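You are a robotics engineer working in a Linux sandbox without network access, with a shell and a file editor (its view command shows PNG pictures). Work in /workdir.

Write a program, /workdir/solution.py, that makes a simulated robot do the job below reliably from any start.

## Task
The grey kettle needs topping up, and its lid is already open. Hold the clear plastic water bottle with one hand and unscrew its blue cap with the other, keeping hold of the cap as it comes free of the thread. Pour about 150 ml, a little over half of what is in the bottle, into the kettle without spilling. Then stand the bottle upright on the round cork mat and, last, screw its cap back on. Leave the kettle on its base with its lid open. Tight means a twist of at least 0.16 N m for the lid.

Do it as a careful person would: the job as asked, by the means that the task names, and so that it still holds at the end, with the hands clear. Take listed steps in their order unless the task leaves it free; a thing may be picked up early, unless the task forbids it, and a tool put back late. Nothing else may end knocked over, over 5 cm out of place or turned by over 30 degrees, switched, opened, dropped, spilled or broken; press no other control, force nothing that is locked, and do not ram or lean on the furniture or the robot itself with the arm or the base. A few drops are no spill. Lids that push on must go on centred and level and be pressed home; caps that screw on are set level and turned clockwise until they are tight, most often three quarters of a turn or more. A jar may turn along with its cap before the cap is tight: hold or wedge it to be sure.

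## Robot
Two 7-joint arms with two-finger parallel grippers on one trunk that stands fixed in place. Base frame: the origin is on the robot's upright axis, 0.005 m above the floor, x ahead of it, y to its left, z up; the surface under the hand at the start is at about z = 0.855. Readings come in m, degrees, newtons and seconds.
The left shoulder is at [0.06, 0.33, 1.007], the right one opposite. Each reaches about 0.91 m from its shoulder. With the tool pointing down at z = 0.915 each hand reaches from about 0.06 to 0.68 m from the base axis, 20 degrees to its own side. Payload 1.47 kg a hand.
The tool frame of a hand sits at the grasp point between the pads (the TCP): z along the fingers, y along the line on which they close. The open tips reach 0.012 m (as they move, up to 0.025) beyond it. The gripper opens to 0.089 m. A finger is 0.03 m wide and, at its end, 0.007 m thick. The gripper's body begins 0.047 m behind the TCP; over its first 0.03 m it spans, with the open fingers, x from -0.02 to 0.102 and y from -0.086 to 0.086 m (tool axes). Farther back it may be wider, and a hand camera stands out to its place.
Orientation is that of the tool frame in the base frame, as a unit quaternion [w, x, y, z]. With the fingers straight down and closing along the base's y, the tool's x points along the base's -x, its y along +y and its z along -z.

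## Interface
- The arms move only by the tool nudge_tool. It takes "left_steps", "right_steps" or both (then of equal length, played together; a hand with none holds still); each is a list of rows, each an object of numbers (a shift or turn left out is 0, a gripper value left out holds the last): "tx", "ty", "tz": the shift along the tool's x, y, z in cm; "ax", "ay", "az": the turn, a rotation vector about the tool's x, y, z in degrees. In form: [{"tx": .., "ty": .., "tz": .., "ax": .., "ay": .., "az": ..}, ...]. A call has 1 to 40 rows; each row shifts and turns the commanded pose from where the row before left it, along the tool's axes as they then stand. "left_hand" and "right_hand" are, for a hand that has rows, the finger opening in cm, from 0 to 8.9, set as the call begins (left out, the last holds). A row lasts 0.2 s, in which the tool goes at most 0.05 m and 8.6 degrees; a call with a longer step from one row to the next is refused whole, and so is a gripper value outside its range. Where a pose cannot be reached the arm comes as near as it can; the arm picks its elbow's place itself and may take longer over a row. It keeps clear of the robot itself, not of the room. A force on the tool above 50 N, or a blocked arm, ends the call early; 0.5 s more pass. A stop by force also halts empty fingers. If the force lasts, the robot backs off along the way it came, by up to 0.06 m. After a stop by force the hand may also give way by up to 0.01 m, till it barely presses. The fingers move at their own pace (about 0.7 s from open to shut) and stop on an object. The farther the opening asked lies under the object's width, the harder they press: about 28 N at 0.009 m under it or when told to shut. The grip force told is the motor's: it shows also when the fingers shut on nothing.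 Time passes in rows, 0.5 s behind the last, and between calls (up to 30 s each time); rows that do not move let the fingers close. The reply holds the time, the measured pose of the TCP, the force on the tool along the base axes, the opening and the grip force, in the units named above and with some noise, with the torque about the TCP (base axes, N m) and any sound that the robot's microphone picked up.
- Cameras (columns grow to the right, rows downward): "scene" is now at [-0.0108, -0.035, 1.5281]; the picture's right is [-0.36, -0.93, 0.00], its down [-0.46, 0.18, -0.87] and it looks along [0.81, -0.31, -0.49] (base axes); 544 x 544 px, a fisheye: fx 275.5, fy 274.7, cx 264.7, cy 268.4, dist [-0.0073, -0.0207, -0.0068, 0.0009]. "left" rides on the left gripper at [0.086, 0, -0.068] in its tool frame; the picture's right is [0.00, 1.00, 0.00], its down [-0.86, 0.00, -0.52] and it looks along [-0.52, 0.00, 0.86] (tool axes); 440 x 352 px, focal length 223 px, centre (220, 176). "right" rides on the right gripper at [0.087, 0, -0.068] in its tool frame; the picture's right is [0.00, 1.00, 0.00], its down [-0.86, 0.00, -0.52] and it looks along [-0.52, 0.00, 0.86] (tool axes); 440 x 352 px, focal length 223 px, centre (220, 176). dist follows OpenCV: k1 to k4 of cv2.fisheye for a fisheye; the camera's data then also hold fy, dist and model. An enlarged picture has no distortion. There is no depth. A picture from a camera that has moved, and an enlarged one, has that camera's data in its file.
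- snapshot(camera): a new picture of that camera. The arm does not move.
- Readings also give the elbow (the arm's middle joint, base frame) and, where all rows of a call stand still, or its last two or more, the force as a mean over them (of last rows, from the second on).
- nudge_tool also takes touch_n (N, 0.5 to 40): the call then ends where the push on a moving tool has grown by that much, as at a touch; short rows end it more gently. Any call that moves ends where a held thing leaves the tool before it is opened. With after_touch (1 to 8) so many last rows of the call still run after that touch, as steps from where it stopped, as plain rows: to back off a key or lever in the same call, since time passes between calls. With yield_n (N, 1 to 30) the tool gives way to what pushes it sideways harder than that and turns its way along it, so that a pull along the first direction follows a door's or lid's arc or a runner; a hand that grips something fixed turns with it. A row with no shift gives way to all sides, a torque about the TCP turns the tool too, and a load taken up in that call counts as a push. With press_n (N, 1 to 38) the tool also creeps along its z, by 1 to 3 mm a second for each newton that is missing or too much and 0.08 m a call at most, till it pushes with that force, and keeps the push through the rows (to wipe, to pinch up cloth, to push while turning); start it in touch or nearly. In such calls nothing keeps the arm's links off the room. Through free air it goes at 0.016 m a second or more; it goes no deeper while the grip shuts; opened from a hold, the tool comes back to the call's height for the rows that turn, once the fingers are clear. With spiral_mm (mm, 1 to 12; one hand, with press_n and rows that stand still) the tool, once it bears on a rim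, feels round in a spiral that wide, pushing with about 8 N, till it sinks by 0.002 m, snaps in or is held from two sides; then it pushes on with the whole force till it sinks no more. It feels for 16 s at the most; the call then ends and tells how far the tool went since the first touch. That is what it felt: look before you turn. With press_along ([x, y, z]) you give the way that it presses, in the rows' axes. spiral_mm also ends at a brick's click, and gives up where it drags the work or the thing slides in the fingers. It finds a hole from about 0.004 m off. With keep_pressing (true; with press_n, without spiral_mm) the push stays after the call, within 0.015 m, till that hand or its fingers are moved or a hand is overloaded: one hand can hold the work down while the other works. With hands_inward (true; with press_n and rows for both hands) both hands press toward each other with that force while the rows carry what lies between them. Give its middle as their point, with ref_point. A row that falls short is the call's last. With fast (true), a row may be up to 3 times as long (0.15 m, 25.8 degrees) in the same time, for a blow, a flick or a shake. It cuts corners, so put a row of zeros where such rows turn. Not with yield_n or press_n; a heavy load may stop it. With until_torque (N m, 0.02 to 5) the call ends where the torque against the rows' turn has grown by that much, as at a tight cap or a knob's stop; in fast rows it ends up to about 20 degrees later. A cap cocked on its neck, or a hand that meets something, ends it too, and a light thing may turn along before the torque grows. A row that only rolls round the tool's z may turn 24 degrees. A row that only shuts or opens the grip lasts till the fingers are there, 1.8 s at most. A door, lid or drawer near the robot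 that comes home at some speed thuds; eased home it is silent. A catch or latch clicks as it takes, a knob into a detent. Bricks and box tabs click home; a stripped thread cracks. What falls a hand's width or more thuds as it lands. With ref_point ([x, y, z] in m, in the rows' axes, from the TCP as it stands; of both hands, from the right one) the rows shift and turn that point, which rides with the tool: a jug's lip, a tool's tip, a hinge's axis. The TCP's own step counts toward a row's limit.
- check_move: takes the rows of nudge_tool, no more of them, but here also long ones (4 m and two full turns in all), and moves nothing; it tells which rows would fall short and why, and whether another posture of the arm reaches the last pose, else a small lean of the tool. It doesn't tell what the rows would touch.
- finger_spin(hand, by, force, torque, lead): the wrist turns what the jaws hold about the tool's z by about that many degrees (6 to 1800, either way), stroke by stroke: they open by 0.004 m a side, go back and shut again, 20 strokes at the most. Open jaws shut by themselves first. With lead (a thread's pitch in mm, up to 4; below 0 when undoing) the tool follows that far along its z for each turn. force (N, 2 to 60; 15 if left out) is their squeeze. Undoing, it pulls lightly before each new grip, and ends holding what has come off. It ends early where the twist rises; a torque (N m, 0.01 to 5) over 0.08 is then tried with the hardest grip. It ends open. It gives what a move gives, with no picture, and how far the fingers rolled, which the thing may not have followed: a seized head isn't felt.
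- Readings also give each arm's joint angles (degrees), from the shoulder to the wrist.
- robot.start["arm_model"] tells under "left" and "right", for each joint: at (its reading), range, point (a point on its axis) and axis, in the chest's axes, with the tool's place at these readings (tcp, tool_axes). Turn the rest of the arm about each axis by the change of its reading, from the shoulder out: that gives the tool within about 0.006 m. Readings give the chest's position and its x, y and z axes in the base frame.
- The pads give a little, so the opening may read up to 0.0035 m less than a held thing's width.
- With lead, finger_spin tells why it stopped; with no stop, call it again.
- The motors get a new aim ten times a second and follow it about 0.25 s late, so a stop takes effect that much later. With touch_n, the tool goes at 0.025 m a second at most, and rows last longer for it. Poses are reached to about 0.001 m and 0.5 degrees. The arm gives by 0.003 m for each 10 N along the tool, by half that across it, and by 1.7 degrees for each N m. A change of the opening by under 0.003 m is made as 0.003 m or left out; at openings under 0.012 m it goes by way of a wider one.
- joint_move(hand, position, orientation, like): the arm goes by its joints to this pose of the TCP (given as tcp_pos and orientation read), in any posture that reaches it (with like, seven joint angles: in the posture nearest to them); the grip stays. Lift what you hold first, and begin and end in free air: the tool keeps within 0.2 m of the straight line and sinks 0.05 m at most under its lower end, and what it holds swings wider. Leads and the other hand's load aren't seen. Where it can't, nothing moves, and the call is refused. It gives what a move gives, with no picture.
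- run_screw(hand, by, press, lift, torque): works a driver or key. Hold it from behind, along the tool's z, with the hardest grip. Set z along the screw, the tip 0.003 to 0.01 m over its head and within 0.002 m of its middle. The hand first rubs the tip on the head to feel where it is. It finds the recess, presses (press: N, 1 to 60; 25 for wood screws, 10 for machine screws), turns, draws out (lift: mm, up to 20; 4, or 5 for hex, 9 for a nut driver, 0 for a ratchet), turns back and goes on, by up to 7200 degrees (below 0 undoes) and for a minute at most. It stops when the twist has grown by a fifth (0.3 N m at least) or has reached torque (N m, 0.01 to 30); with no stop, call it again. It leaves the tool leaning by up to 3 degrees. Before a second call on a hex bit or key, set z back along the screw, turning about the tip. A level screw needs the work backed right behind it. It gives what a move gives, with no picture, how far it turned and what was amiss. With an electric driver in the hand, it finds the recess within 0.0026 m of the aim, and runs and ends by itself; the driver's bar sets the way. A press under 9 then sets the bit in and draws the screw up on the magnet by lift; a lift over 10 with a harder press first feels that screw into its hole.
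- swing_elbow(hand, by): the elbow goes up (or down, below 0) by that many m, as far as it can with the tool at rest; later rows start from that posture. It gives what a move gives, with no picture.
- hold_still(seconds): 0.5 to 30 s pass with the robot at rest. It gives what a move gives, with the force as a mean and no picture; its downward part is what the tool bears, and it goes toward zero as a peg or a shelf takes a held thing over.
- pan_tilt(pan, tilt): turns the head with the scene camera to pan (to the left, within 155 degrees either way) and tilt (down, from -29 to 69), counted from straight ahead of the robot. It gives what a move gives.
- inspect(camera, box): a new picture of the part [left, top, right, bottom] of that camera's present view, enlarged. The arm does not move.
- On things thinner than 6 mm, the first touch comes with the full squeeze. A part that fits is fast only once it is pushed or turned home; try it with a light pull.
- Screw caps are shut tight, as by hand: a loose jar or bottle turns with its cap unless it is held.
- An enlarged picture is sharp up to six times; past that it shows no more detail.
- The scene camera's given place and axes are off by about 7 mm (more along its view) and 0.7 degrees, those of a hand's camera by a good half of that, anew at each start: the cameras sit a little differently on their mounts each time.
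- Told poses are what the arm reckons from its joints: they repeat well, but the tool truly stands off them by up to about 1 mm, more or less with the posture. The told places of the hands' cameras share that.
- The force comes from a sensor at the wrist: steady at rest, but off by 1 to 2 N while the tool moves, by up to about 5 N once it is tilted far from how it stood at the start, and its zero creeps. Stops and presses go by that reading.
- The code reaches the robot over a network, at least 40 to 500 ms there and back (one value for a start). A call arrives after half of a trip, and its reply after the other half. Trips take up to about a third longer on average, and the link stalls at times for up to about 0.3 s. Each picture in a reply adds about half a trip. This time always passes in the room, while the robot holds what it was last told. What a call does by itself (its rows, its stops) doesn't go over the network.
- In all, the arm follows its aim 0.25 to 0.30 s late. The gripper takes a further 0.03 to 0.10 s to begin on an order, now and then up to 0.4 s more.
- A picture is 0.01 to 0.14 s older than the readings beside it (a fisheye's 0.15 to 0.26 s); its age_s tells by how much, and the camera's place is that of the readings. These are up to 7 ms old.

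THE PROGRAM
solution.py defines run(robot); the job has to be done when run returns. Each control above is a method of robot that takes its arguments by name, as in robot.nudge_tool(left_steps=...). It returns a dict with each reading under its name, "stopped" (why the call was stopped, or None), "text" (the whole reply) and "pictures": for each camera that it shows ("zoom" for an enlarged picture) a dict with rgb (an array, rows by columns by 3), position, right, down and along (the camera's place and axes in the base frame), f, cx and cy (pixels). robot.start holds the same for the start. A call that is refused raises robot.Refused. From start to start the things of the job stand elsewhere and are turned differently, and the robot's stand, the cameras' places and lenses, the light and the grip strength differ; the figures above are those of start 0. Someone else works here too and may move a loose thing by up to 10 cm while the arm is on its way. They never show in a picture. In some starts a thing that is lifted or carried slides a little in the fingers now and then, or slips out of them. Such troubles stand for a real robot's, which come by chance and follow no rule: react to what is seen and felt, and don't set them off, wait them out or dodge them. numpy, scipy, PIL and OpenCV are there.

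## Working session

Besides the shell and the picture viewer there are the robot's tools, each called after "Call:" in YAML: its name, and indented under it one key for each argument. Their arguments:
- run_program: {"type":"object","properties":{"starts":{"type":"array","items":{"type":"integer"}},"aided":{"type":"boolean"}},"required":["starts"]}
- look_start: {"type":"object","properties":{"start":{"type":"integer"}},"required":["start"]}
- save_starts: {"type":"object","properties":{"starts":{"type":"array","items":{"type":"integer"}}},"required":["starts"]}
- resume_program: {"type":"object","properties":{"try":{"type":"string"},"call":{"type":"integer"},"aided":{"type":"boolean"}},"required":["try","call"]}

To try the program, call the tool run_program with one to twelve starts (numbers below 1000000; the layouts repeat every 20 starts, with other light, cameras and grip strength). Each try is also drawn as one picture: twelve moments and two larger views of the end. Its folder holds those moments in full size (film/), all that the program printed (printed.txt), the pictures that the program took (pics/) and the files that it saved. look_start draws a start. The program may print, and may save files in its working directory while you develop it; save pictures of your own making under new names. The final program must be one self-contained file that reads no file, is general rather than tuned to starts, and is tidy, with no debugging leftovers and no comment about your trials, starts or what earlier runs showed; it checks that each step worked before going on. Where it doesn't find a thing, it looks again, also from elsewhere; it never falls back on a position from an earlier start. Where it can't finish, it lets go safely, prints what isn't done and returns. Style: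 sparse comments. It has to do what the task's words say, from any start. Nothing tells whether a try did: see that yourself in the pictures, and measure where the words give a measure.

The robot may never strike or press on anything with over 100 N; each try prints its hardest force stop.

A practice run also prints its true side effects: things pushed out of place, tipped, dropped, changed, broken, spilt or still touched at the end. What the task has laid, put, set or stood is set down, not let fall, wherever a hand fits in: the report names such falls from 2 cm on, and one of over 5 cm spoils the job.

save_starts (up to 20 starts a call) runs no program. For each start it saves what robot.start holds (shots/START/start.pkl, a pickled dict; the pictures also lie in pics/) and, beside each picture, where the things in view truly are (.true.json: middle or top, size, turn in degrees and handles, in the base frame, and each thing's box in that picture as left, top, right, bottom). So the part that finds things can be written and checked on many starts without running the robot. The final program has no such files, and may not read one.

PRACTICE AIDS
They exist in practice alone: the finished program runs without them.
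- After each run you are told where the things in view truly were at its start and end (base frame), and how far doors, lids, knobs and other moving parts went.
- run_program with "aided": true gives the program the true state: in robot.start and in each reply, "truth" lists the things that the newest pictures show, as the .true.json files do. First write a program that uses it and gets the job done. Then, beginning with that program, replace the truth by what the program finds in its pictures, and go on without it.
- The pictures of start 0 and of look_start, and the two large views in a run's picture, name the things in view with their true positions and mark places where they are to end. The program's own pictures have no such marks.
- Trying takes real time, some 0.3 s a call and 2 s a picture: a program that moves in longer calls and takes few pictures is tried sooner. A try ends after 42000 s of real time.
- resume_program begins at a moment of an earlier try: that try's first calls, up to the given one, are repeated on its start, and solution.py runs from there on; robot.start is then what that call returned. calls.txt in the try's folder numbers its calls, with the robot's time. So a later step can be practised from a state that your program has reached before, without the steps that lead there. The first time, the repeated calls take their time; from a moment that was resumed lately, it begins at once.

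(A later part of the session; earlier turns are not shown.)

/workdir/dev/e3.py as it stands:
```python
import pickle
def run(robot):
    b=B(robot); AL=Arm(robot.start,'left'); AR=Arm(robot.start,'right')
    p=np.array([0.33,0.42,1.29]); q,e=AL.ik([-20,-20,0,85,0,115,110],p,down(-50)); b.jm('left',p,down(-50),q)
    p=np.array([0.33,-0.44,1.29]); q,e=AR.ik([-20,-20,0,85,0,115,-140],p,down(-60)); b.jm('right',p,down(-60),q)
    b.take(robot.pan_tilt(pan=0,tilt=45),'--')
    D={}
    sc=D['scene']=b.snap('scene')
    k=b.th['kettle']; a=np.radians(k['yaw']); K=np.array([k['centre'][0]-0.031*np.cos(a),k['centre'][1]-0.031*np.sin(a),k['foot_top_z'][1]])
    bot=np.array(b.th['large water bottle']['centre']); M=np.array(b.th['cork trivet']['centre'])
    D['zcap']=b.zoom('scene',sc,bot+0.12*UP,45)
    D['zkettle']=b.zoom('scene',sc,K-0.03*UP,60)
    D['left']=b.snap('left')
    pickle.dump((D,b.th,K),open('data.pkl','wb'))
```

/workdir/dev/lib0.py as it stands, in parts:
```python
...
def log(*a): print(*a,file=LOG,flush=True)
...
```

View /workdir/pics/a.png

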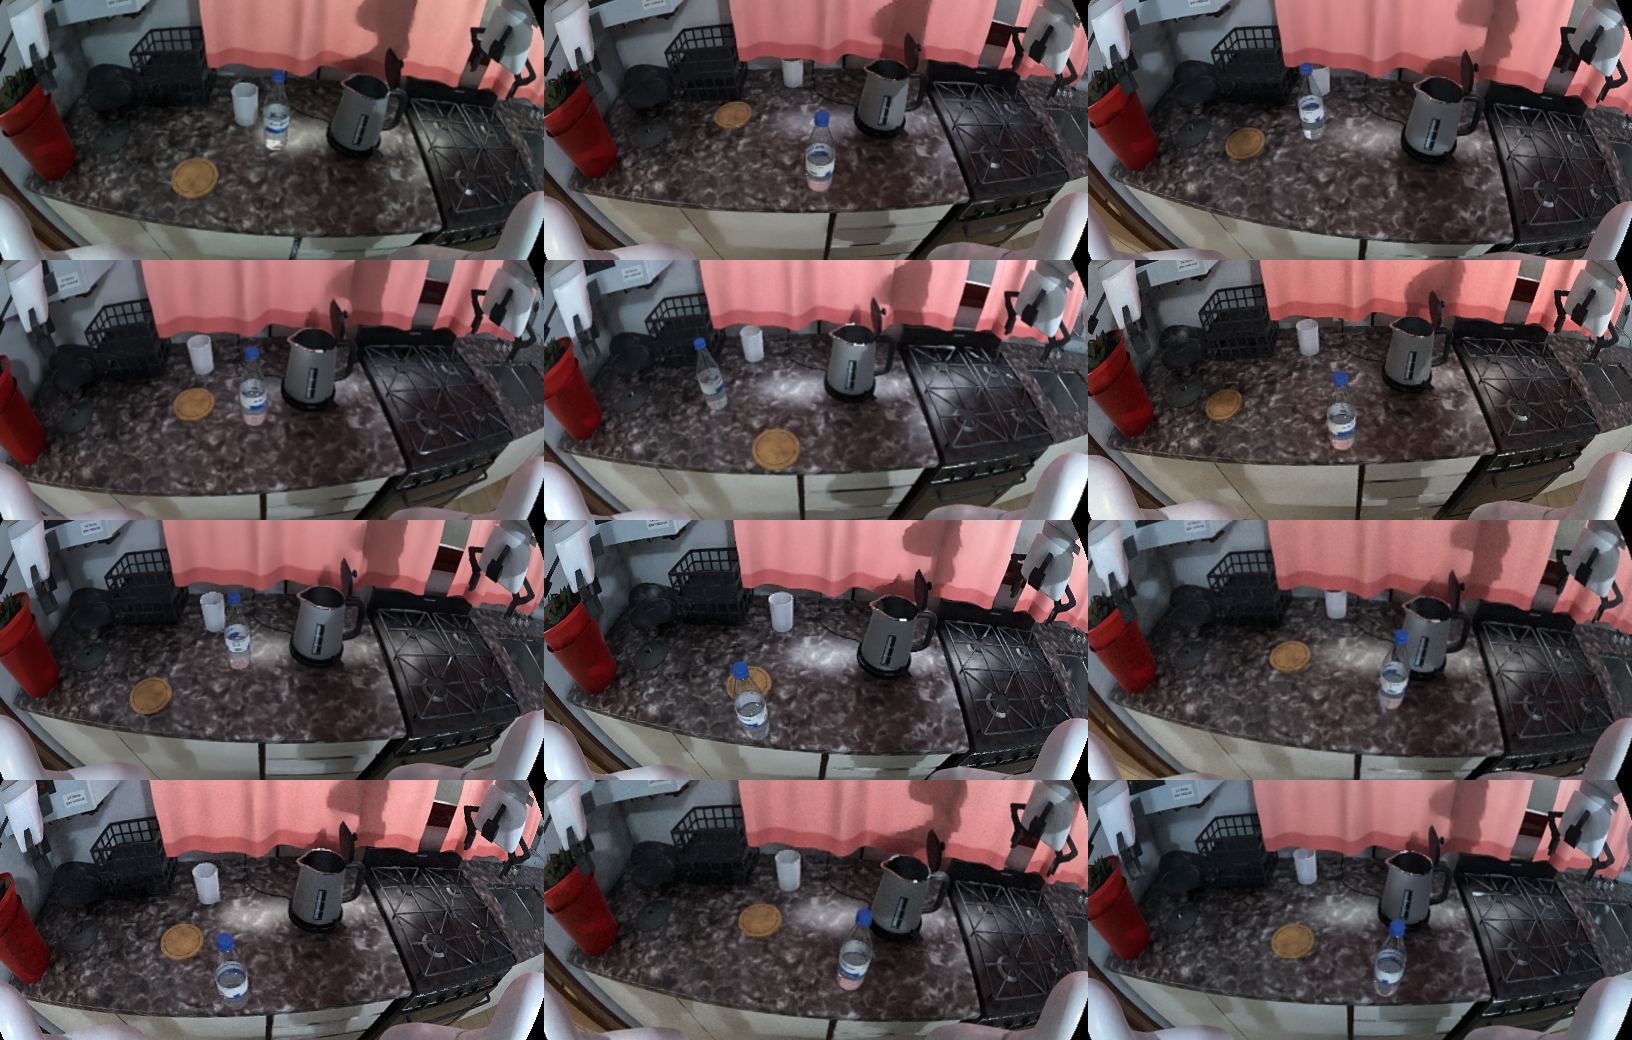

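```bash
cd /workdir; ls -l --time-style=full-iso dev/e3.py runs/009_start4/film.png runs/010_start2[01]/film.png runs/010_start39/film.png | cut -c25-; ls -ld --time-style=full-iso runs/009* runs/010_start2[01] runs/010_start39 | cut -c25-; python3 - <<'E'
import pickle,glob
from PIL import Image
im=Image.new('RGB',(440*4,352*2))
for j,n in enumerate((21,26,34,39)):
    D,th,K=pickle.load(open(f'runs/010_start{n}/data.pkl','rb')); im.paste(Image.fromarray(D['left']['rgb']),(440*j,0)); im.paste(Image.fromarray(D['zkettle']['rgb']).resize((352,352)),(440*j,352))
im.save('pics/a.png')
E
```

```text
     830 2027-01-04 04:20:19.421727120 +0000 dev/e3.py
 1201591 1970-01-01 00:00:00.000000000 +0000 runs/009_start4/film.png
  892608 1970-01-01 00:00:00.000000000 +0000 runs/010_start20/film.png
  882986 1970-01-01 00:00:00.000000000 +0000 runs/010_start21/film.png
  912036 1970-01-01 00:00:00.000000000 +0000 runs/010_start39/film.png
 4096 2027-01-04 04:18:32.182181630 +0000 runs/009_start4
 4096 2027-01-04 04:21:33.186189264 +0000 runs/010_start20
 4096 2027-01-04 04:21:36.378189399 +0000 runs/010_start21
 4096 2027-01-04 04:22:29.302191631 +0000 runs/010_start39
```

View /workdir/pics/a.png

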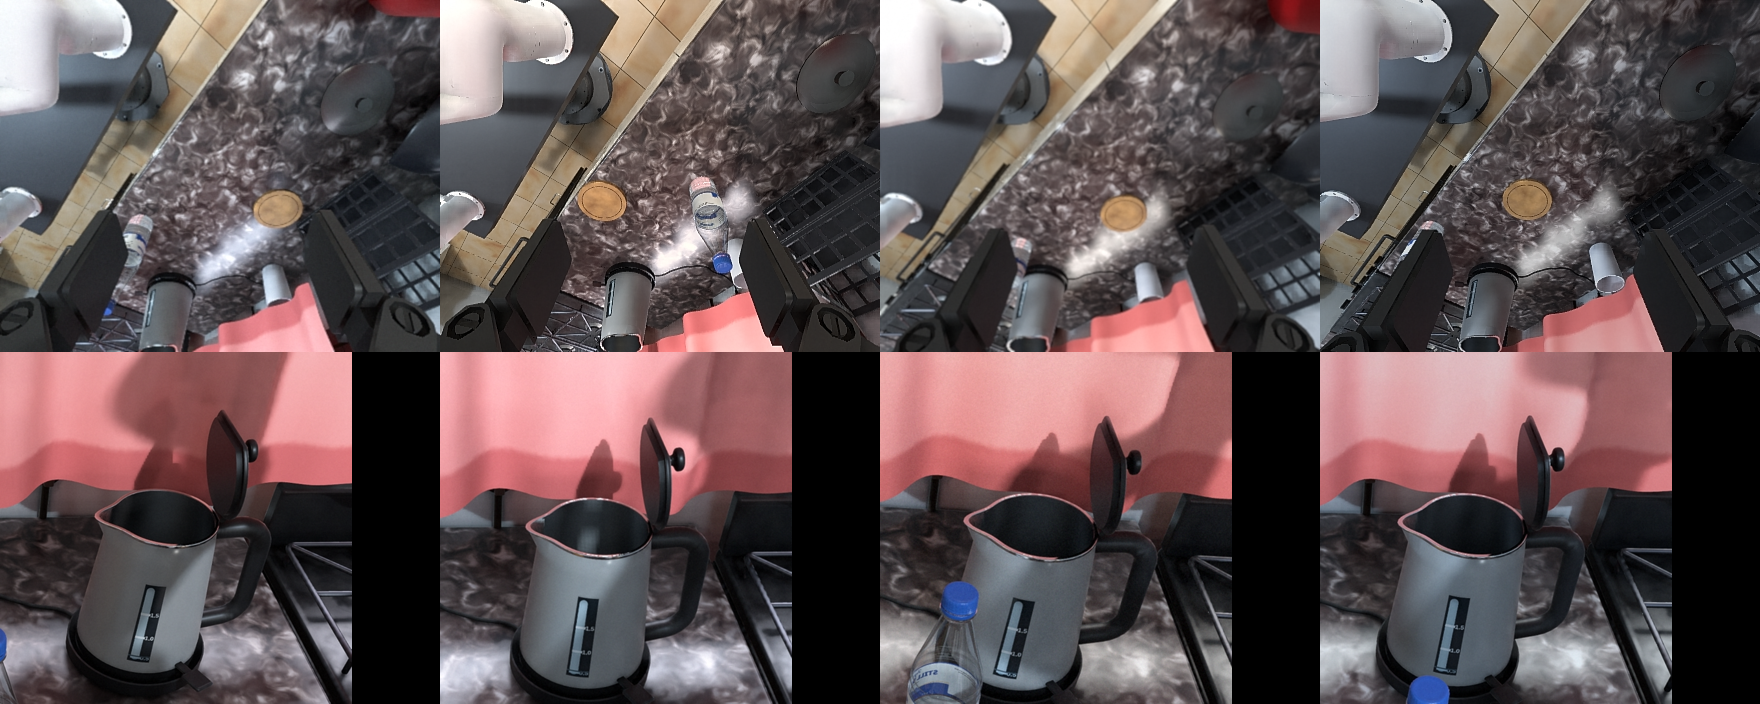

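```bash
cd /workdir; ls -ld --time-style=full-iso runs/00* | cut -c30-49,66-
```

```text
 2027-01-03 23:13:19 runs/002_start0
 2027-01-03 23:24:08 runs/003_start0
 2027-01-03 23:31:05 runs/004_start0
 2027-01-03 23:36:50 runs/005_start0
 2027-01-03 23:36:47 runs/005_start4
 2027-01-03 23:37:49 runs/005_start7
 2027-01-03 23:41:13 runs/006_start4
 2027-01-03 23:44:38 runs/007_start4
 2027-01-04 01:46:49 runs/008_start4
 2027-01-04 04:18:32 runs/009_start4
```

```bash
cd /workdir; mkdir -p src; cat > src/a_vision.py <<'E'
"""Uncap the water bottle, pour 150 ml into the kettle, stand it on the mat and recap it.

The right hand holds the bottle from the side; the left hand works the cap from above.
Lengths are in metres and angles in degrees, in the base frame.
"""
import cv2
import numpy as np
from scipy.optimize import least_squares
from scipy.spatial.transform import Rotation

EX, EY, UP = np.eye(3)

COUNTER_GUESS = 0.86
BOTTLE_RADIUS = 0.035
CAP_TOP = 0.2535            # over the bottle's foot; "top" is this point, cap on or off
MOUTH_DEPTH = 0.0035        # the mouth lies this far under it
CAP_HEIGHT = 0.013
CAP_PROFILE = [(0.0135, 0.0), (0.0151, -0.0008), (0.0158, -0.0026), (0.0158, -0.013)]
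RING_PROFILE = [(0.0154, -0.0148), (0.0154, -0.0178)]
MAT_RADIUS, MAT_HEIGHT = 0.068, 0.012
KETTLE_RIM_RADIUS, KETTLE_HEIGHT = 0.058, 0.211
BEAKER_RADIUS, BEAKER_HEIGHT = 0.04, 0.12


class Failed(Exception):
    """A step could not be done."""


# ---------------------------------------------------------------- geometry

def turn(axis, degrees):
    return Rotation.from_rotvec(np.radians(degrees) * axis).as_matrix()


def heading(degrees):
    a = np.radians(degrees)
    return np.stack([np.cos(a), np.sin(a), np.zeros_like(a)], -1)


def bearing(v):
    return np.degrees(np.arctan2(v[..., 1], v[..., 0]))


def flat_distance(a, b):
    return np.linalg.norm(a[..., :2] - b[..., :2], axis=-1)


def at_height(p, z):
    return np.array([p[0], p[1], z])


def lathe(profile, axis=UP):
    """Points on a body of revolution, given as (radius, height) pairs."""
    circle = heading(np.arange(0.0, 360.0, 5.0))
    points = np.vstack([r * circle + h * UP for r, h in profile])
    return Rotation.align_vectors([axis], [UP])[0].apply(points)


def camera_axes(pic):
    return np.array([pic["right"], pic["down"], pic["along"]])


def project(pic, points):
    x, y, z = np.moveaxis((points - pic["position"]) @ camera_axes(pic).T, -1, 0)
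    if pic.get("model") == "fisheye":
        r = np.hypot(x, y) + 1e-12
        t = np.arctan2(r, z)
        scale = t * np.polyval([*pic["dist"][::-1], 1.0], t * t) / r
    else:
        scale = 1.0 / np.maximum(z, 1e-3)
    return np.stack([pic["cx"] + pic["f"] * x * scale,
                     pic["cy"] + pic.get("fy", pic["f"]) * y * scale], -1)


def on_plane(pic, pixel, point, normal=UP):
    """Where the ray through a pixel meets a plane."""
    v = (np.asarray(pixel, float) - [pic["cx"], pic["cy"]]) / [pic["f"], pic.get("fy", pic["f"])]
    if pic.get("model") == "fisheye":
        v = cv2.fisheye.undistortPoints(v.reshape(1, 1, 2), np.eye(3), np.array(pic["dist"])).ravel()
    ray = np.append(v, 1.0) @ camera_axes(pic)
    return pic["position"] + ray * ((point - pic["position"]) @ normal) / (ray @ normal)


def on_counter(p):
    return 0.18 < p[0] < 0.85 and -0.5 < p[1] < 0.62


# ------------------------------------------------------------------ vision

def channels(pic):
    return cv2.split(cv2.GaussianBlur(pic["rgb"].astype(np.float32), (0, 0), 0.7))


def blue_mask(pic):
    r, g, b = channels(pic)
    return (b - g > 0.2 * b + 5) & (b - r > 0.22 * b + 5)


def cork_mask(pic):
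    r, g, b = channels(pic)
    return (r - b > 0.27 * r + 6) & (g - b > 0.33 * (r - b)) & (g - b < 0.95 * (r - b)) & (r > 45)


def blobs(mask, least, bridge=1):
    """Pixel lists of a mask's patches, largest first; gaps under `bridge` pixels are spanned."""
    joined = cv2.dilate(mask.astype(np.uint8), np.ones((bridge, bridge), np.uint8))
    labels = cv2.connectedComponents(joined)[1] * mask
    counts = np.bincount(labels.ravel())
    order = [k for k in np.argsort(-counts) if k and counts[k] >= least]
    return [np.argwhere(labels == k)[:, ::-1] for k in order[:25]]


def fit_outline(pic, pixels, shape, guess, free=(EX, EY), facing=None):
    """Slide a convex shape along the `free` axes till its outline matches a patch.

    `facing` limits the match to the half of the outline on that side of the shape.
    Returns the shape's place and the mean misfit.
    """
    free = np.array(free)
    normals = heading(np.arange(0.0, 360.0, 7.5))[:, :2]
    if facing is not None:
        way = project(pic, guess + 0.005 * facing) - project(pic, guess)
        normals = normals[normals @ way > -0.1 * np.linalg.norm(way)]
    hull = cv2.convexHull(pixels.astype(np.int32))[:, 0] + 0.5
    seen = (hull @ normals.T).max(0) + 0.3
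    pixel_size = np.linalg.norm(guess - pic["position"]) / pic["f"]

    def misfit(shift):
        outline = project(pic, shape + guess + shift @ free)
        return ((outline @ normals.T).max(0) - seen) * pixel_size

    fit = least_squares(misfit, np.zeros(len(free)), loss="soft_l1", f_scale=pixel_size, x_scale=0.01)
    return guess + fit.x @ free, np.abs(fit.fun).mean()


def find_tops(pic, z):
    """Places of blue patches that may be the bottle's top, the likeliest first."""
    patches = [p for p in blobs(blue_mask(pic), 4) if on_counter(on_plane(pic, p.mean(0), z * UP))]
    blue = np.argwhere(blue_mask(pic))[:, ::-1]
    found = []
    for patch in patches:
        top = at_height(on_plane(pic, patch.mean(0), (z - 0.01) * UP), z)
        width = 0.032 * pic["f"] / np.linalg.norm(top - pic["position"])
        label = np.linalg.norm(blue - project(pic, top - 0.15 * UP), axis=1) < 1.5 * width
        wrong_width = abs(np.log((np.ptp(patch[:, 0]) + 1) / width))
        found.append((wrong_width + (label.sum() < 8), top))
    return [top for _, top in sorted(found, key=lambda f: f[0])]


def fit_cap(pic, guess, ranged=False):
    """The top of the capped bottle in a close view; `ranged` also frees its height."""
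    shape = lathe(CAP_PROFILE + RING_PROFILE)
    for patch in blobs(blue_mask(pic), 300, 7)[:4]:
        start = at_height(on_plane(pic, patch.mean(0), guess - 0.008 * UP), guess[2])
        top, misfit = fit_outline(pic, patch, shape, start, np.eye(3) if ranged else (EX, EY))
        solid = len(patch) > 0.7 * cv2.contourArea(cv2.convexHull(patch.astype(np.int32)))
        if solid and misfit < (0.0006 if ranged else 0.0014) and abs(top[2] - guess[2]) < 0.035:
            return top
    return None


def find_mat(pic, z):
    """The middle of the mat's upper face, which lies at height z."""
    shape = lathe([(MAT_RADIUS - 0.001, 0.0), (MAT_RADIUS - 0.001, -0.009)])
    best = None
    for patch in blobs(cork_mask(pic), 150, 7):
        start = on_plane(pic, patch.mean(0), z * UP)
        if on_counter(start):
            middle, misfit = fit_outline(pic, patch, shape, start)
            if misfit < 0.005 and (best is None or misfit < best[1]):
                best = middle, misfit
    return None if best is None else best[0]


def sample(image, pic, points):
    uv = (project(pic, points) - 0.5).astype(np.float32)
    return cv2.remap(image, uv[..., 0], uv[..., 1], cv2.INTER_LINEAR, borderMode=cv2.BORDER_REPLICATE)


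def best_place(score, near, span, z):
    """Coarse-to-fine search of a level plane; returns the best place and its score."""
    for step in (span / 55, span / 400):
        ticks = np.arange(-span, span, step)
        grid = np.stack(np.meshgrid(near[0] + ticks, near[1] + ticks, [z]), -1).reshape(-1, 1, 3)
        scores = np.where(grid[:, 0, 0] > 0.25, score(grid), -9.0)
        near, span = grid[scores.argmax(), 0], 1.5 * step
    return near, scores.max()


def shade_and_tint(pic, blur):
    rgb = cv2.GaussianBlur(pic["rgb"].astype(np.float32), (0, 0), blur)
    return np.log(rgb.mean(2) + 10), np.ptp(rgb, axis=2) / (rgb.max(2) + 10)


def find_kettle(pic, z, near=(0.55, -0.1), span=0.36):
    """The middle of the kettle's rim: a dark opening on a plain grey body with a black foot."""
    shade, tint = shade_and_tint(pic, max(0.6, pic["f"] / 900))
    circle = heading(np.arange(0.0, 360.0, 12.0))

    def score(grid):
        front = heading(bearing(pic["position"] - grid) + np.arange(-66.0, 67.0, 12.0))
        inside = sample(shade, pic, grid + (KETTLE_RIM_RADIUS - 0.008) * circle)
        rim = sample(shade, pic, grid + (KETTLE_RIM_RADIUS + 0.001) * circle)
        upper, lower = grid + 0.061 * front - 0.03 * UP, grid + 0.072 * front - 0.165 * UP
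        body = sample(shade, pic, upper)
        foot = sample(shade, pic, grid + 0.078 * front - 0.195 * UP)
        hole = sample(shade, pic, grid + 0.025 * circle[::3]).mean(1, keepdims=True)
        return (2 * np.tanh(2 * (rim - inside)).mean(1) + np.tanh(2 * (body - hole)).mean(1)
                + np.tanh(2 * (sample(shade, pic, lower) - foot)).mean(1)
                - 3 * np.abs(np.diff(body)).mean(1) - 2 * np.median(sample(tint, pic, upper), axis=1))

    place, value = best_place(score, near, span, z)
    find_kettle.value = value
    return place if value > 1.7 else None


def find_beaker(pic, z):
    """The top of the white beaker: a plain bright cylinder with darker surroundings."""
    shade, tint = shade_and_tint(pic, 0.6)
    drops = np.linspace(0.02, 0.1, 6)[:, None] * UP

    def score(grid):
        toward = bearing(pic["position"] - grid)
        walls = [grid + 0.036 * heading(toward + a) - drops for a in (-45, 0, 45)]
        wall = [sample(shade, pic, w) for w in walls]
        beside = [sample(shade, pic, grid + 0.055 * heading(toward + a) - drops) for a in (-80, 80)]
        below = sample(shade, pic, grid + 0.052 * heading(toward + np.linspace(-50, 50, 6)) - BEAKER_HEIGHT * UP)
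        edges = [np.tanh(2 * (w - o)).mean(1) for w, o in zip(wall, (beside[0], below, beside[1]))]
        return (np.min(edges, 0) + np.mean(edges, 0) - 3 * np.mean([w.std(1) for w in wall], 0)
                - 2 * sample(tint, pic, walls[1]).mean(1))

    place, value = best_place(score, (0.6, 0.15), 0.36, z)
    find_beaker.value = value
    return place if value > 0.7 else None
E
cat > dev/tv.py <<'E'
import pickle,glob,time,json
exec(open('src/a_vision.py').read())
np.set_printoptions(precision=1,suppress=True,linewidth=170)
for f in sorted(glob.glob('runs/010*/data.pkl')):
    D,th,K=pickle.load(open(f,'rb')); z0=th['large water bottle']['foot_top_z'][0]
    T=at_height(th['large water bottle']['centre'],z0+CAP_TOP); M=at_height(th['cork trivet']['centre'],z0+.012)
    e=lambda a,b: None if a is None else (a-b)[:2]*1000
    t=time.time()
    tops=find_tops(D['scene'],T[2]); c=fit_cap(D['zcap'],tops[0])
    m=find_mat(D['scene'],M[2]); ml=find_mat(D['left'],M[2])
    k=find_kettle(D['scene'],K[2]); v1=find_kettle.value; k2=find_kettle(D['zkettle'],K[2],K,0.05); v2=find_kettle.value
    find_kettle(D['scene'],K[2],(0.55,0.3),0.33); v3=find_kettle.value
    bk=find_beaker(D['scene'],z0+.12)
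    print(f[14:16],'top',e(tops[0],T),len(tops),e(c,T),'mat',e(m,M),e(ml,M),'ket',e(k,K),e(k2,K),'%.1f %.1f %.1f'%(v1,v2,v3),'bk',e(bk,0*K),'%.1f'%find_beaker.value,'%.1fs'%(time.time()-t))
from PIL import Image
def load(p):
    d={k:(np.array(v) if isinstance(v,list) else v) for k,v in json.load(open(p+'.json')).items()}; d['rgb']=np.array(Image.open(p+'.png').convert('RGB')); return d
np.set_printoptions(precision=4)
ims=[]
for p,g in [('runs/006_start4/pics/008_zoom',[.422,-.032,1.1225]),('runs/006_start4/pics/018_zoom',[.422,-.032,1.1225]),('runs/006_start4/pics/020_zoom',[.422,-.032,1.1225]),('runs/003_start0/pics/041_zoom',[.43,.03,1.1225])]:
    pic=load(p); patch=blobs(blue_mask(pic),300,7)[0]; sh=lathe(CAP_PROFILE+RING_PROFILE)
    P,m=fit_outline(pic,patch,sh,np.array(g),np.eye(3)); print(p,P-g,m)
    im=pic['rgb'].copy(); mk=blue_mask(pic).astype(np.uint8); im[(mk-cv2.erode(mk,np.ones((3,3))))>0]=(0,255,0)
    for u,v in project(pic,sh+P): im[int(v),int(u)]=(255,255,0)
    ims.append(im[30:320,90:350])
Image.fromarray(np.hstack(ims)).resize((1560,435)).save('pics/a.png')
E
python3 dev/tv.py
```

```text
20 top [10.1 -8.1] 3 [ 8.7 -9.2] mat [ 7.9 -4.4] [-9.5  6.8] ket [ 4.9 -9.9] [  5.6 -12.1] 3.2 3.1 0.9 bk [675.   68.6] 1.4 0.5s
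21 top [13.9 -5. ] 3 [10.4 -5.9] mat [18.7 -7.9] [-6.7  7.3] ket [17.6 -7.1] [ 16.1 -11.4] 3.2 3.3 1.2 bk [894.6  58.4] 1.6 0.5s
23 top [11.1  3.9] 3 [9.9 1.6] mat [8.8 6. ] [-3.3 -4.8] ket [ 2.6 -6.6] [ 3.6 -9.9] 3.3 3.2 1.1 bk [853.6 122.1] 1.2 0.5s
25 top [ 6.7 -7.7] 2 [ 2.9 -9.4] mat [ 5.7 -6.7] [-11.5  -0.5] ket [ 5.1 -8. ] [  5.7 -11.3] 3.1 3.2 1.0 bk [748.6 225.9] 1.5 0.5s
26 top [-10.9  -3.2] 2 [-15.8  -6.8] mat [-1.7  0.6] [2.7 0.6] ket [-13.4  11.7] [-14.4  10.3] 2.6 2.8 1.3 bk [820.8 207.2] 1.5 0.5s
28 top [13.  -8.1] 2 [ 9.8 -9.2] mat [20.1 -7.3] [1.4 1.5] ket [10.5 -5.6] [ 9.8 -6.5] 3.2 3.4 1.3 bk [851.8 172.4] 1.7 0.5s
32 top [14.9 -5.5] 2 [10.6 -7.6] mat [13.2 -6.3] [2.2 4.8] ket [12.1 -7.9] [ 8.9 -9.5] 3.1 3.2 1.0 bk [761.  185.5] 1.4 0.5s
33 top [ 4.2 -7. ] 2 [ 1.4 -9.1] mat [ 6.4 -7.3] [-4.4  4.1] ket [-8.5 -6.4] [-8.3 -1.8] 3.1 3.3 1.5 bk [753.3  94.1] 1.4 0.4s
34 top [-7.   4.1] 3 [-10.4   3.2] mat [-11.5   7.8] [-0.1  4. ] ket [-9.2  5.4] [-10.5   3.4] 2.5 2.8 1.2 bk [824.4  61.1] 1.4 0.4s
36 top [9.7 4.3] 3 [7.3 2.6] mat [11.4  8.6] [-5.4 -1. ] ket [13.6  4. ] [15.3  4. ] 3.4 3.2 1.1 bk [702.1 194.1] 1.5 0.4s
38 top [13.3  0.9] 2 [10.5  1.4] mat [16.2  6.7] [-10.1   1.2] ket [18.6 -2.4] [18.6 -5.1] 3.3 2.9 1.1 bk [752.4  70.6] 1.5 0.4s
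39 top [-73.6  36.7] 3 [-1.8 12.4] mat [1.3 8.4] [ 3.1 -3. ] ket [-10.4  18.7] [-11.1  17. ] 2.8 2.7 1.3 bk [809.5 172.4] 1.4 0.5s
runs/006_start4/pics/008_zoom [-0.0043 -0.0124  0.0094] 0.00040162941756378604
runs/006_start4/pics/018_zoom [ 0.0004  0.0022 -0.0024] 0.00027337002247229534
runs/006_start4/pics/020_zoom [-0.0085  0.0027  0.0073] 0.0011551991680770698
runs/003_start0/pics/041_zoom [-0.0012 -0.0011 -0.0031] 0.0004969955570957111
```

View /workdir/pics/a.png

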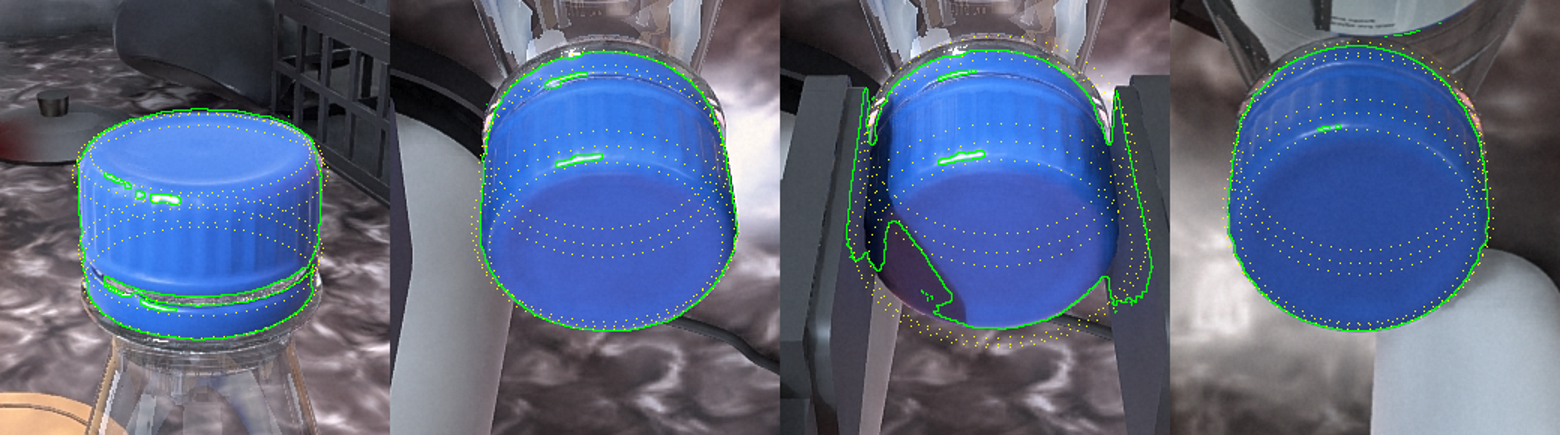

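```bash
cd /workdir && ls && ls dev src runs | head -80
```

```text
dev
kin.py
pics
runs
sheet.py
shots
solution.py
src
start0
summ.py
t1.py
t2.py
dev:
e1.py
e2.py
e3.py
lib0.py
tv.py

runs:
002_start0
003_start0
004_start0
005_start0
005_start4
005_start7
006_start4
007_start4
008_start4
009_start4
010_start20
010_start21
010_start23
010_start25
010_start26
010_start28
010_start32
010_start33
010_start34
010_start36
010_start38
010_start39

src:
a_vision.py
```

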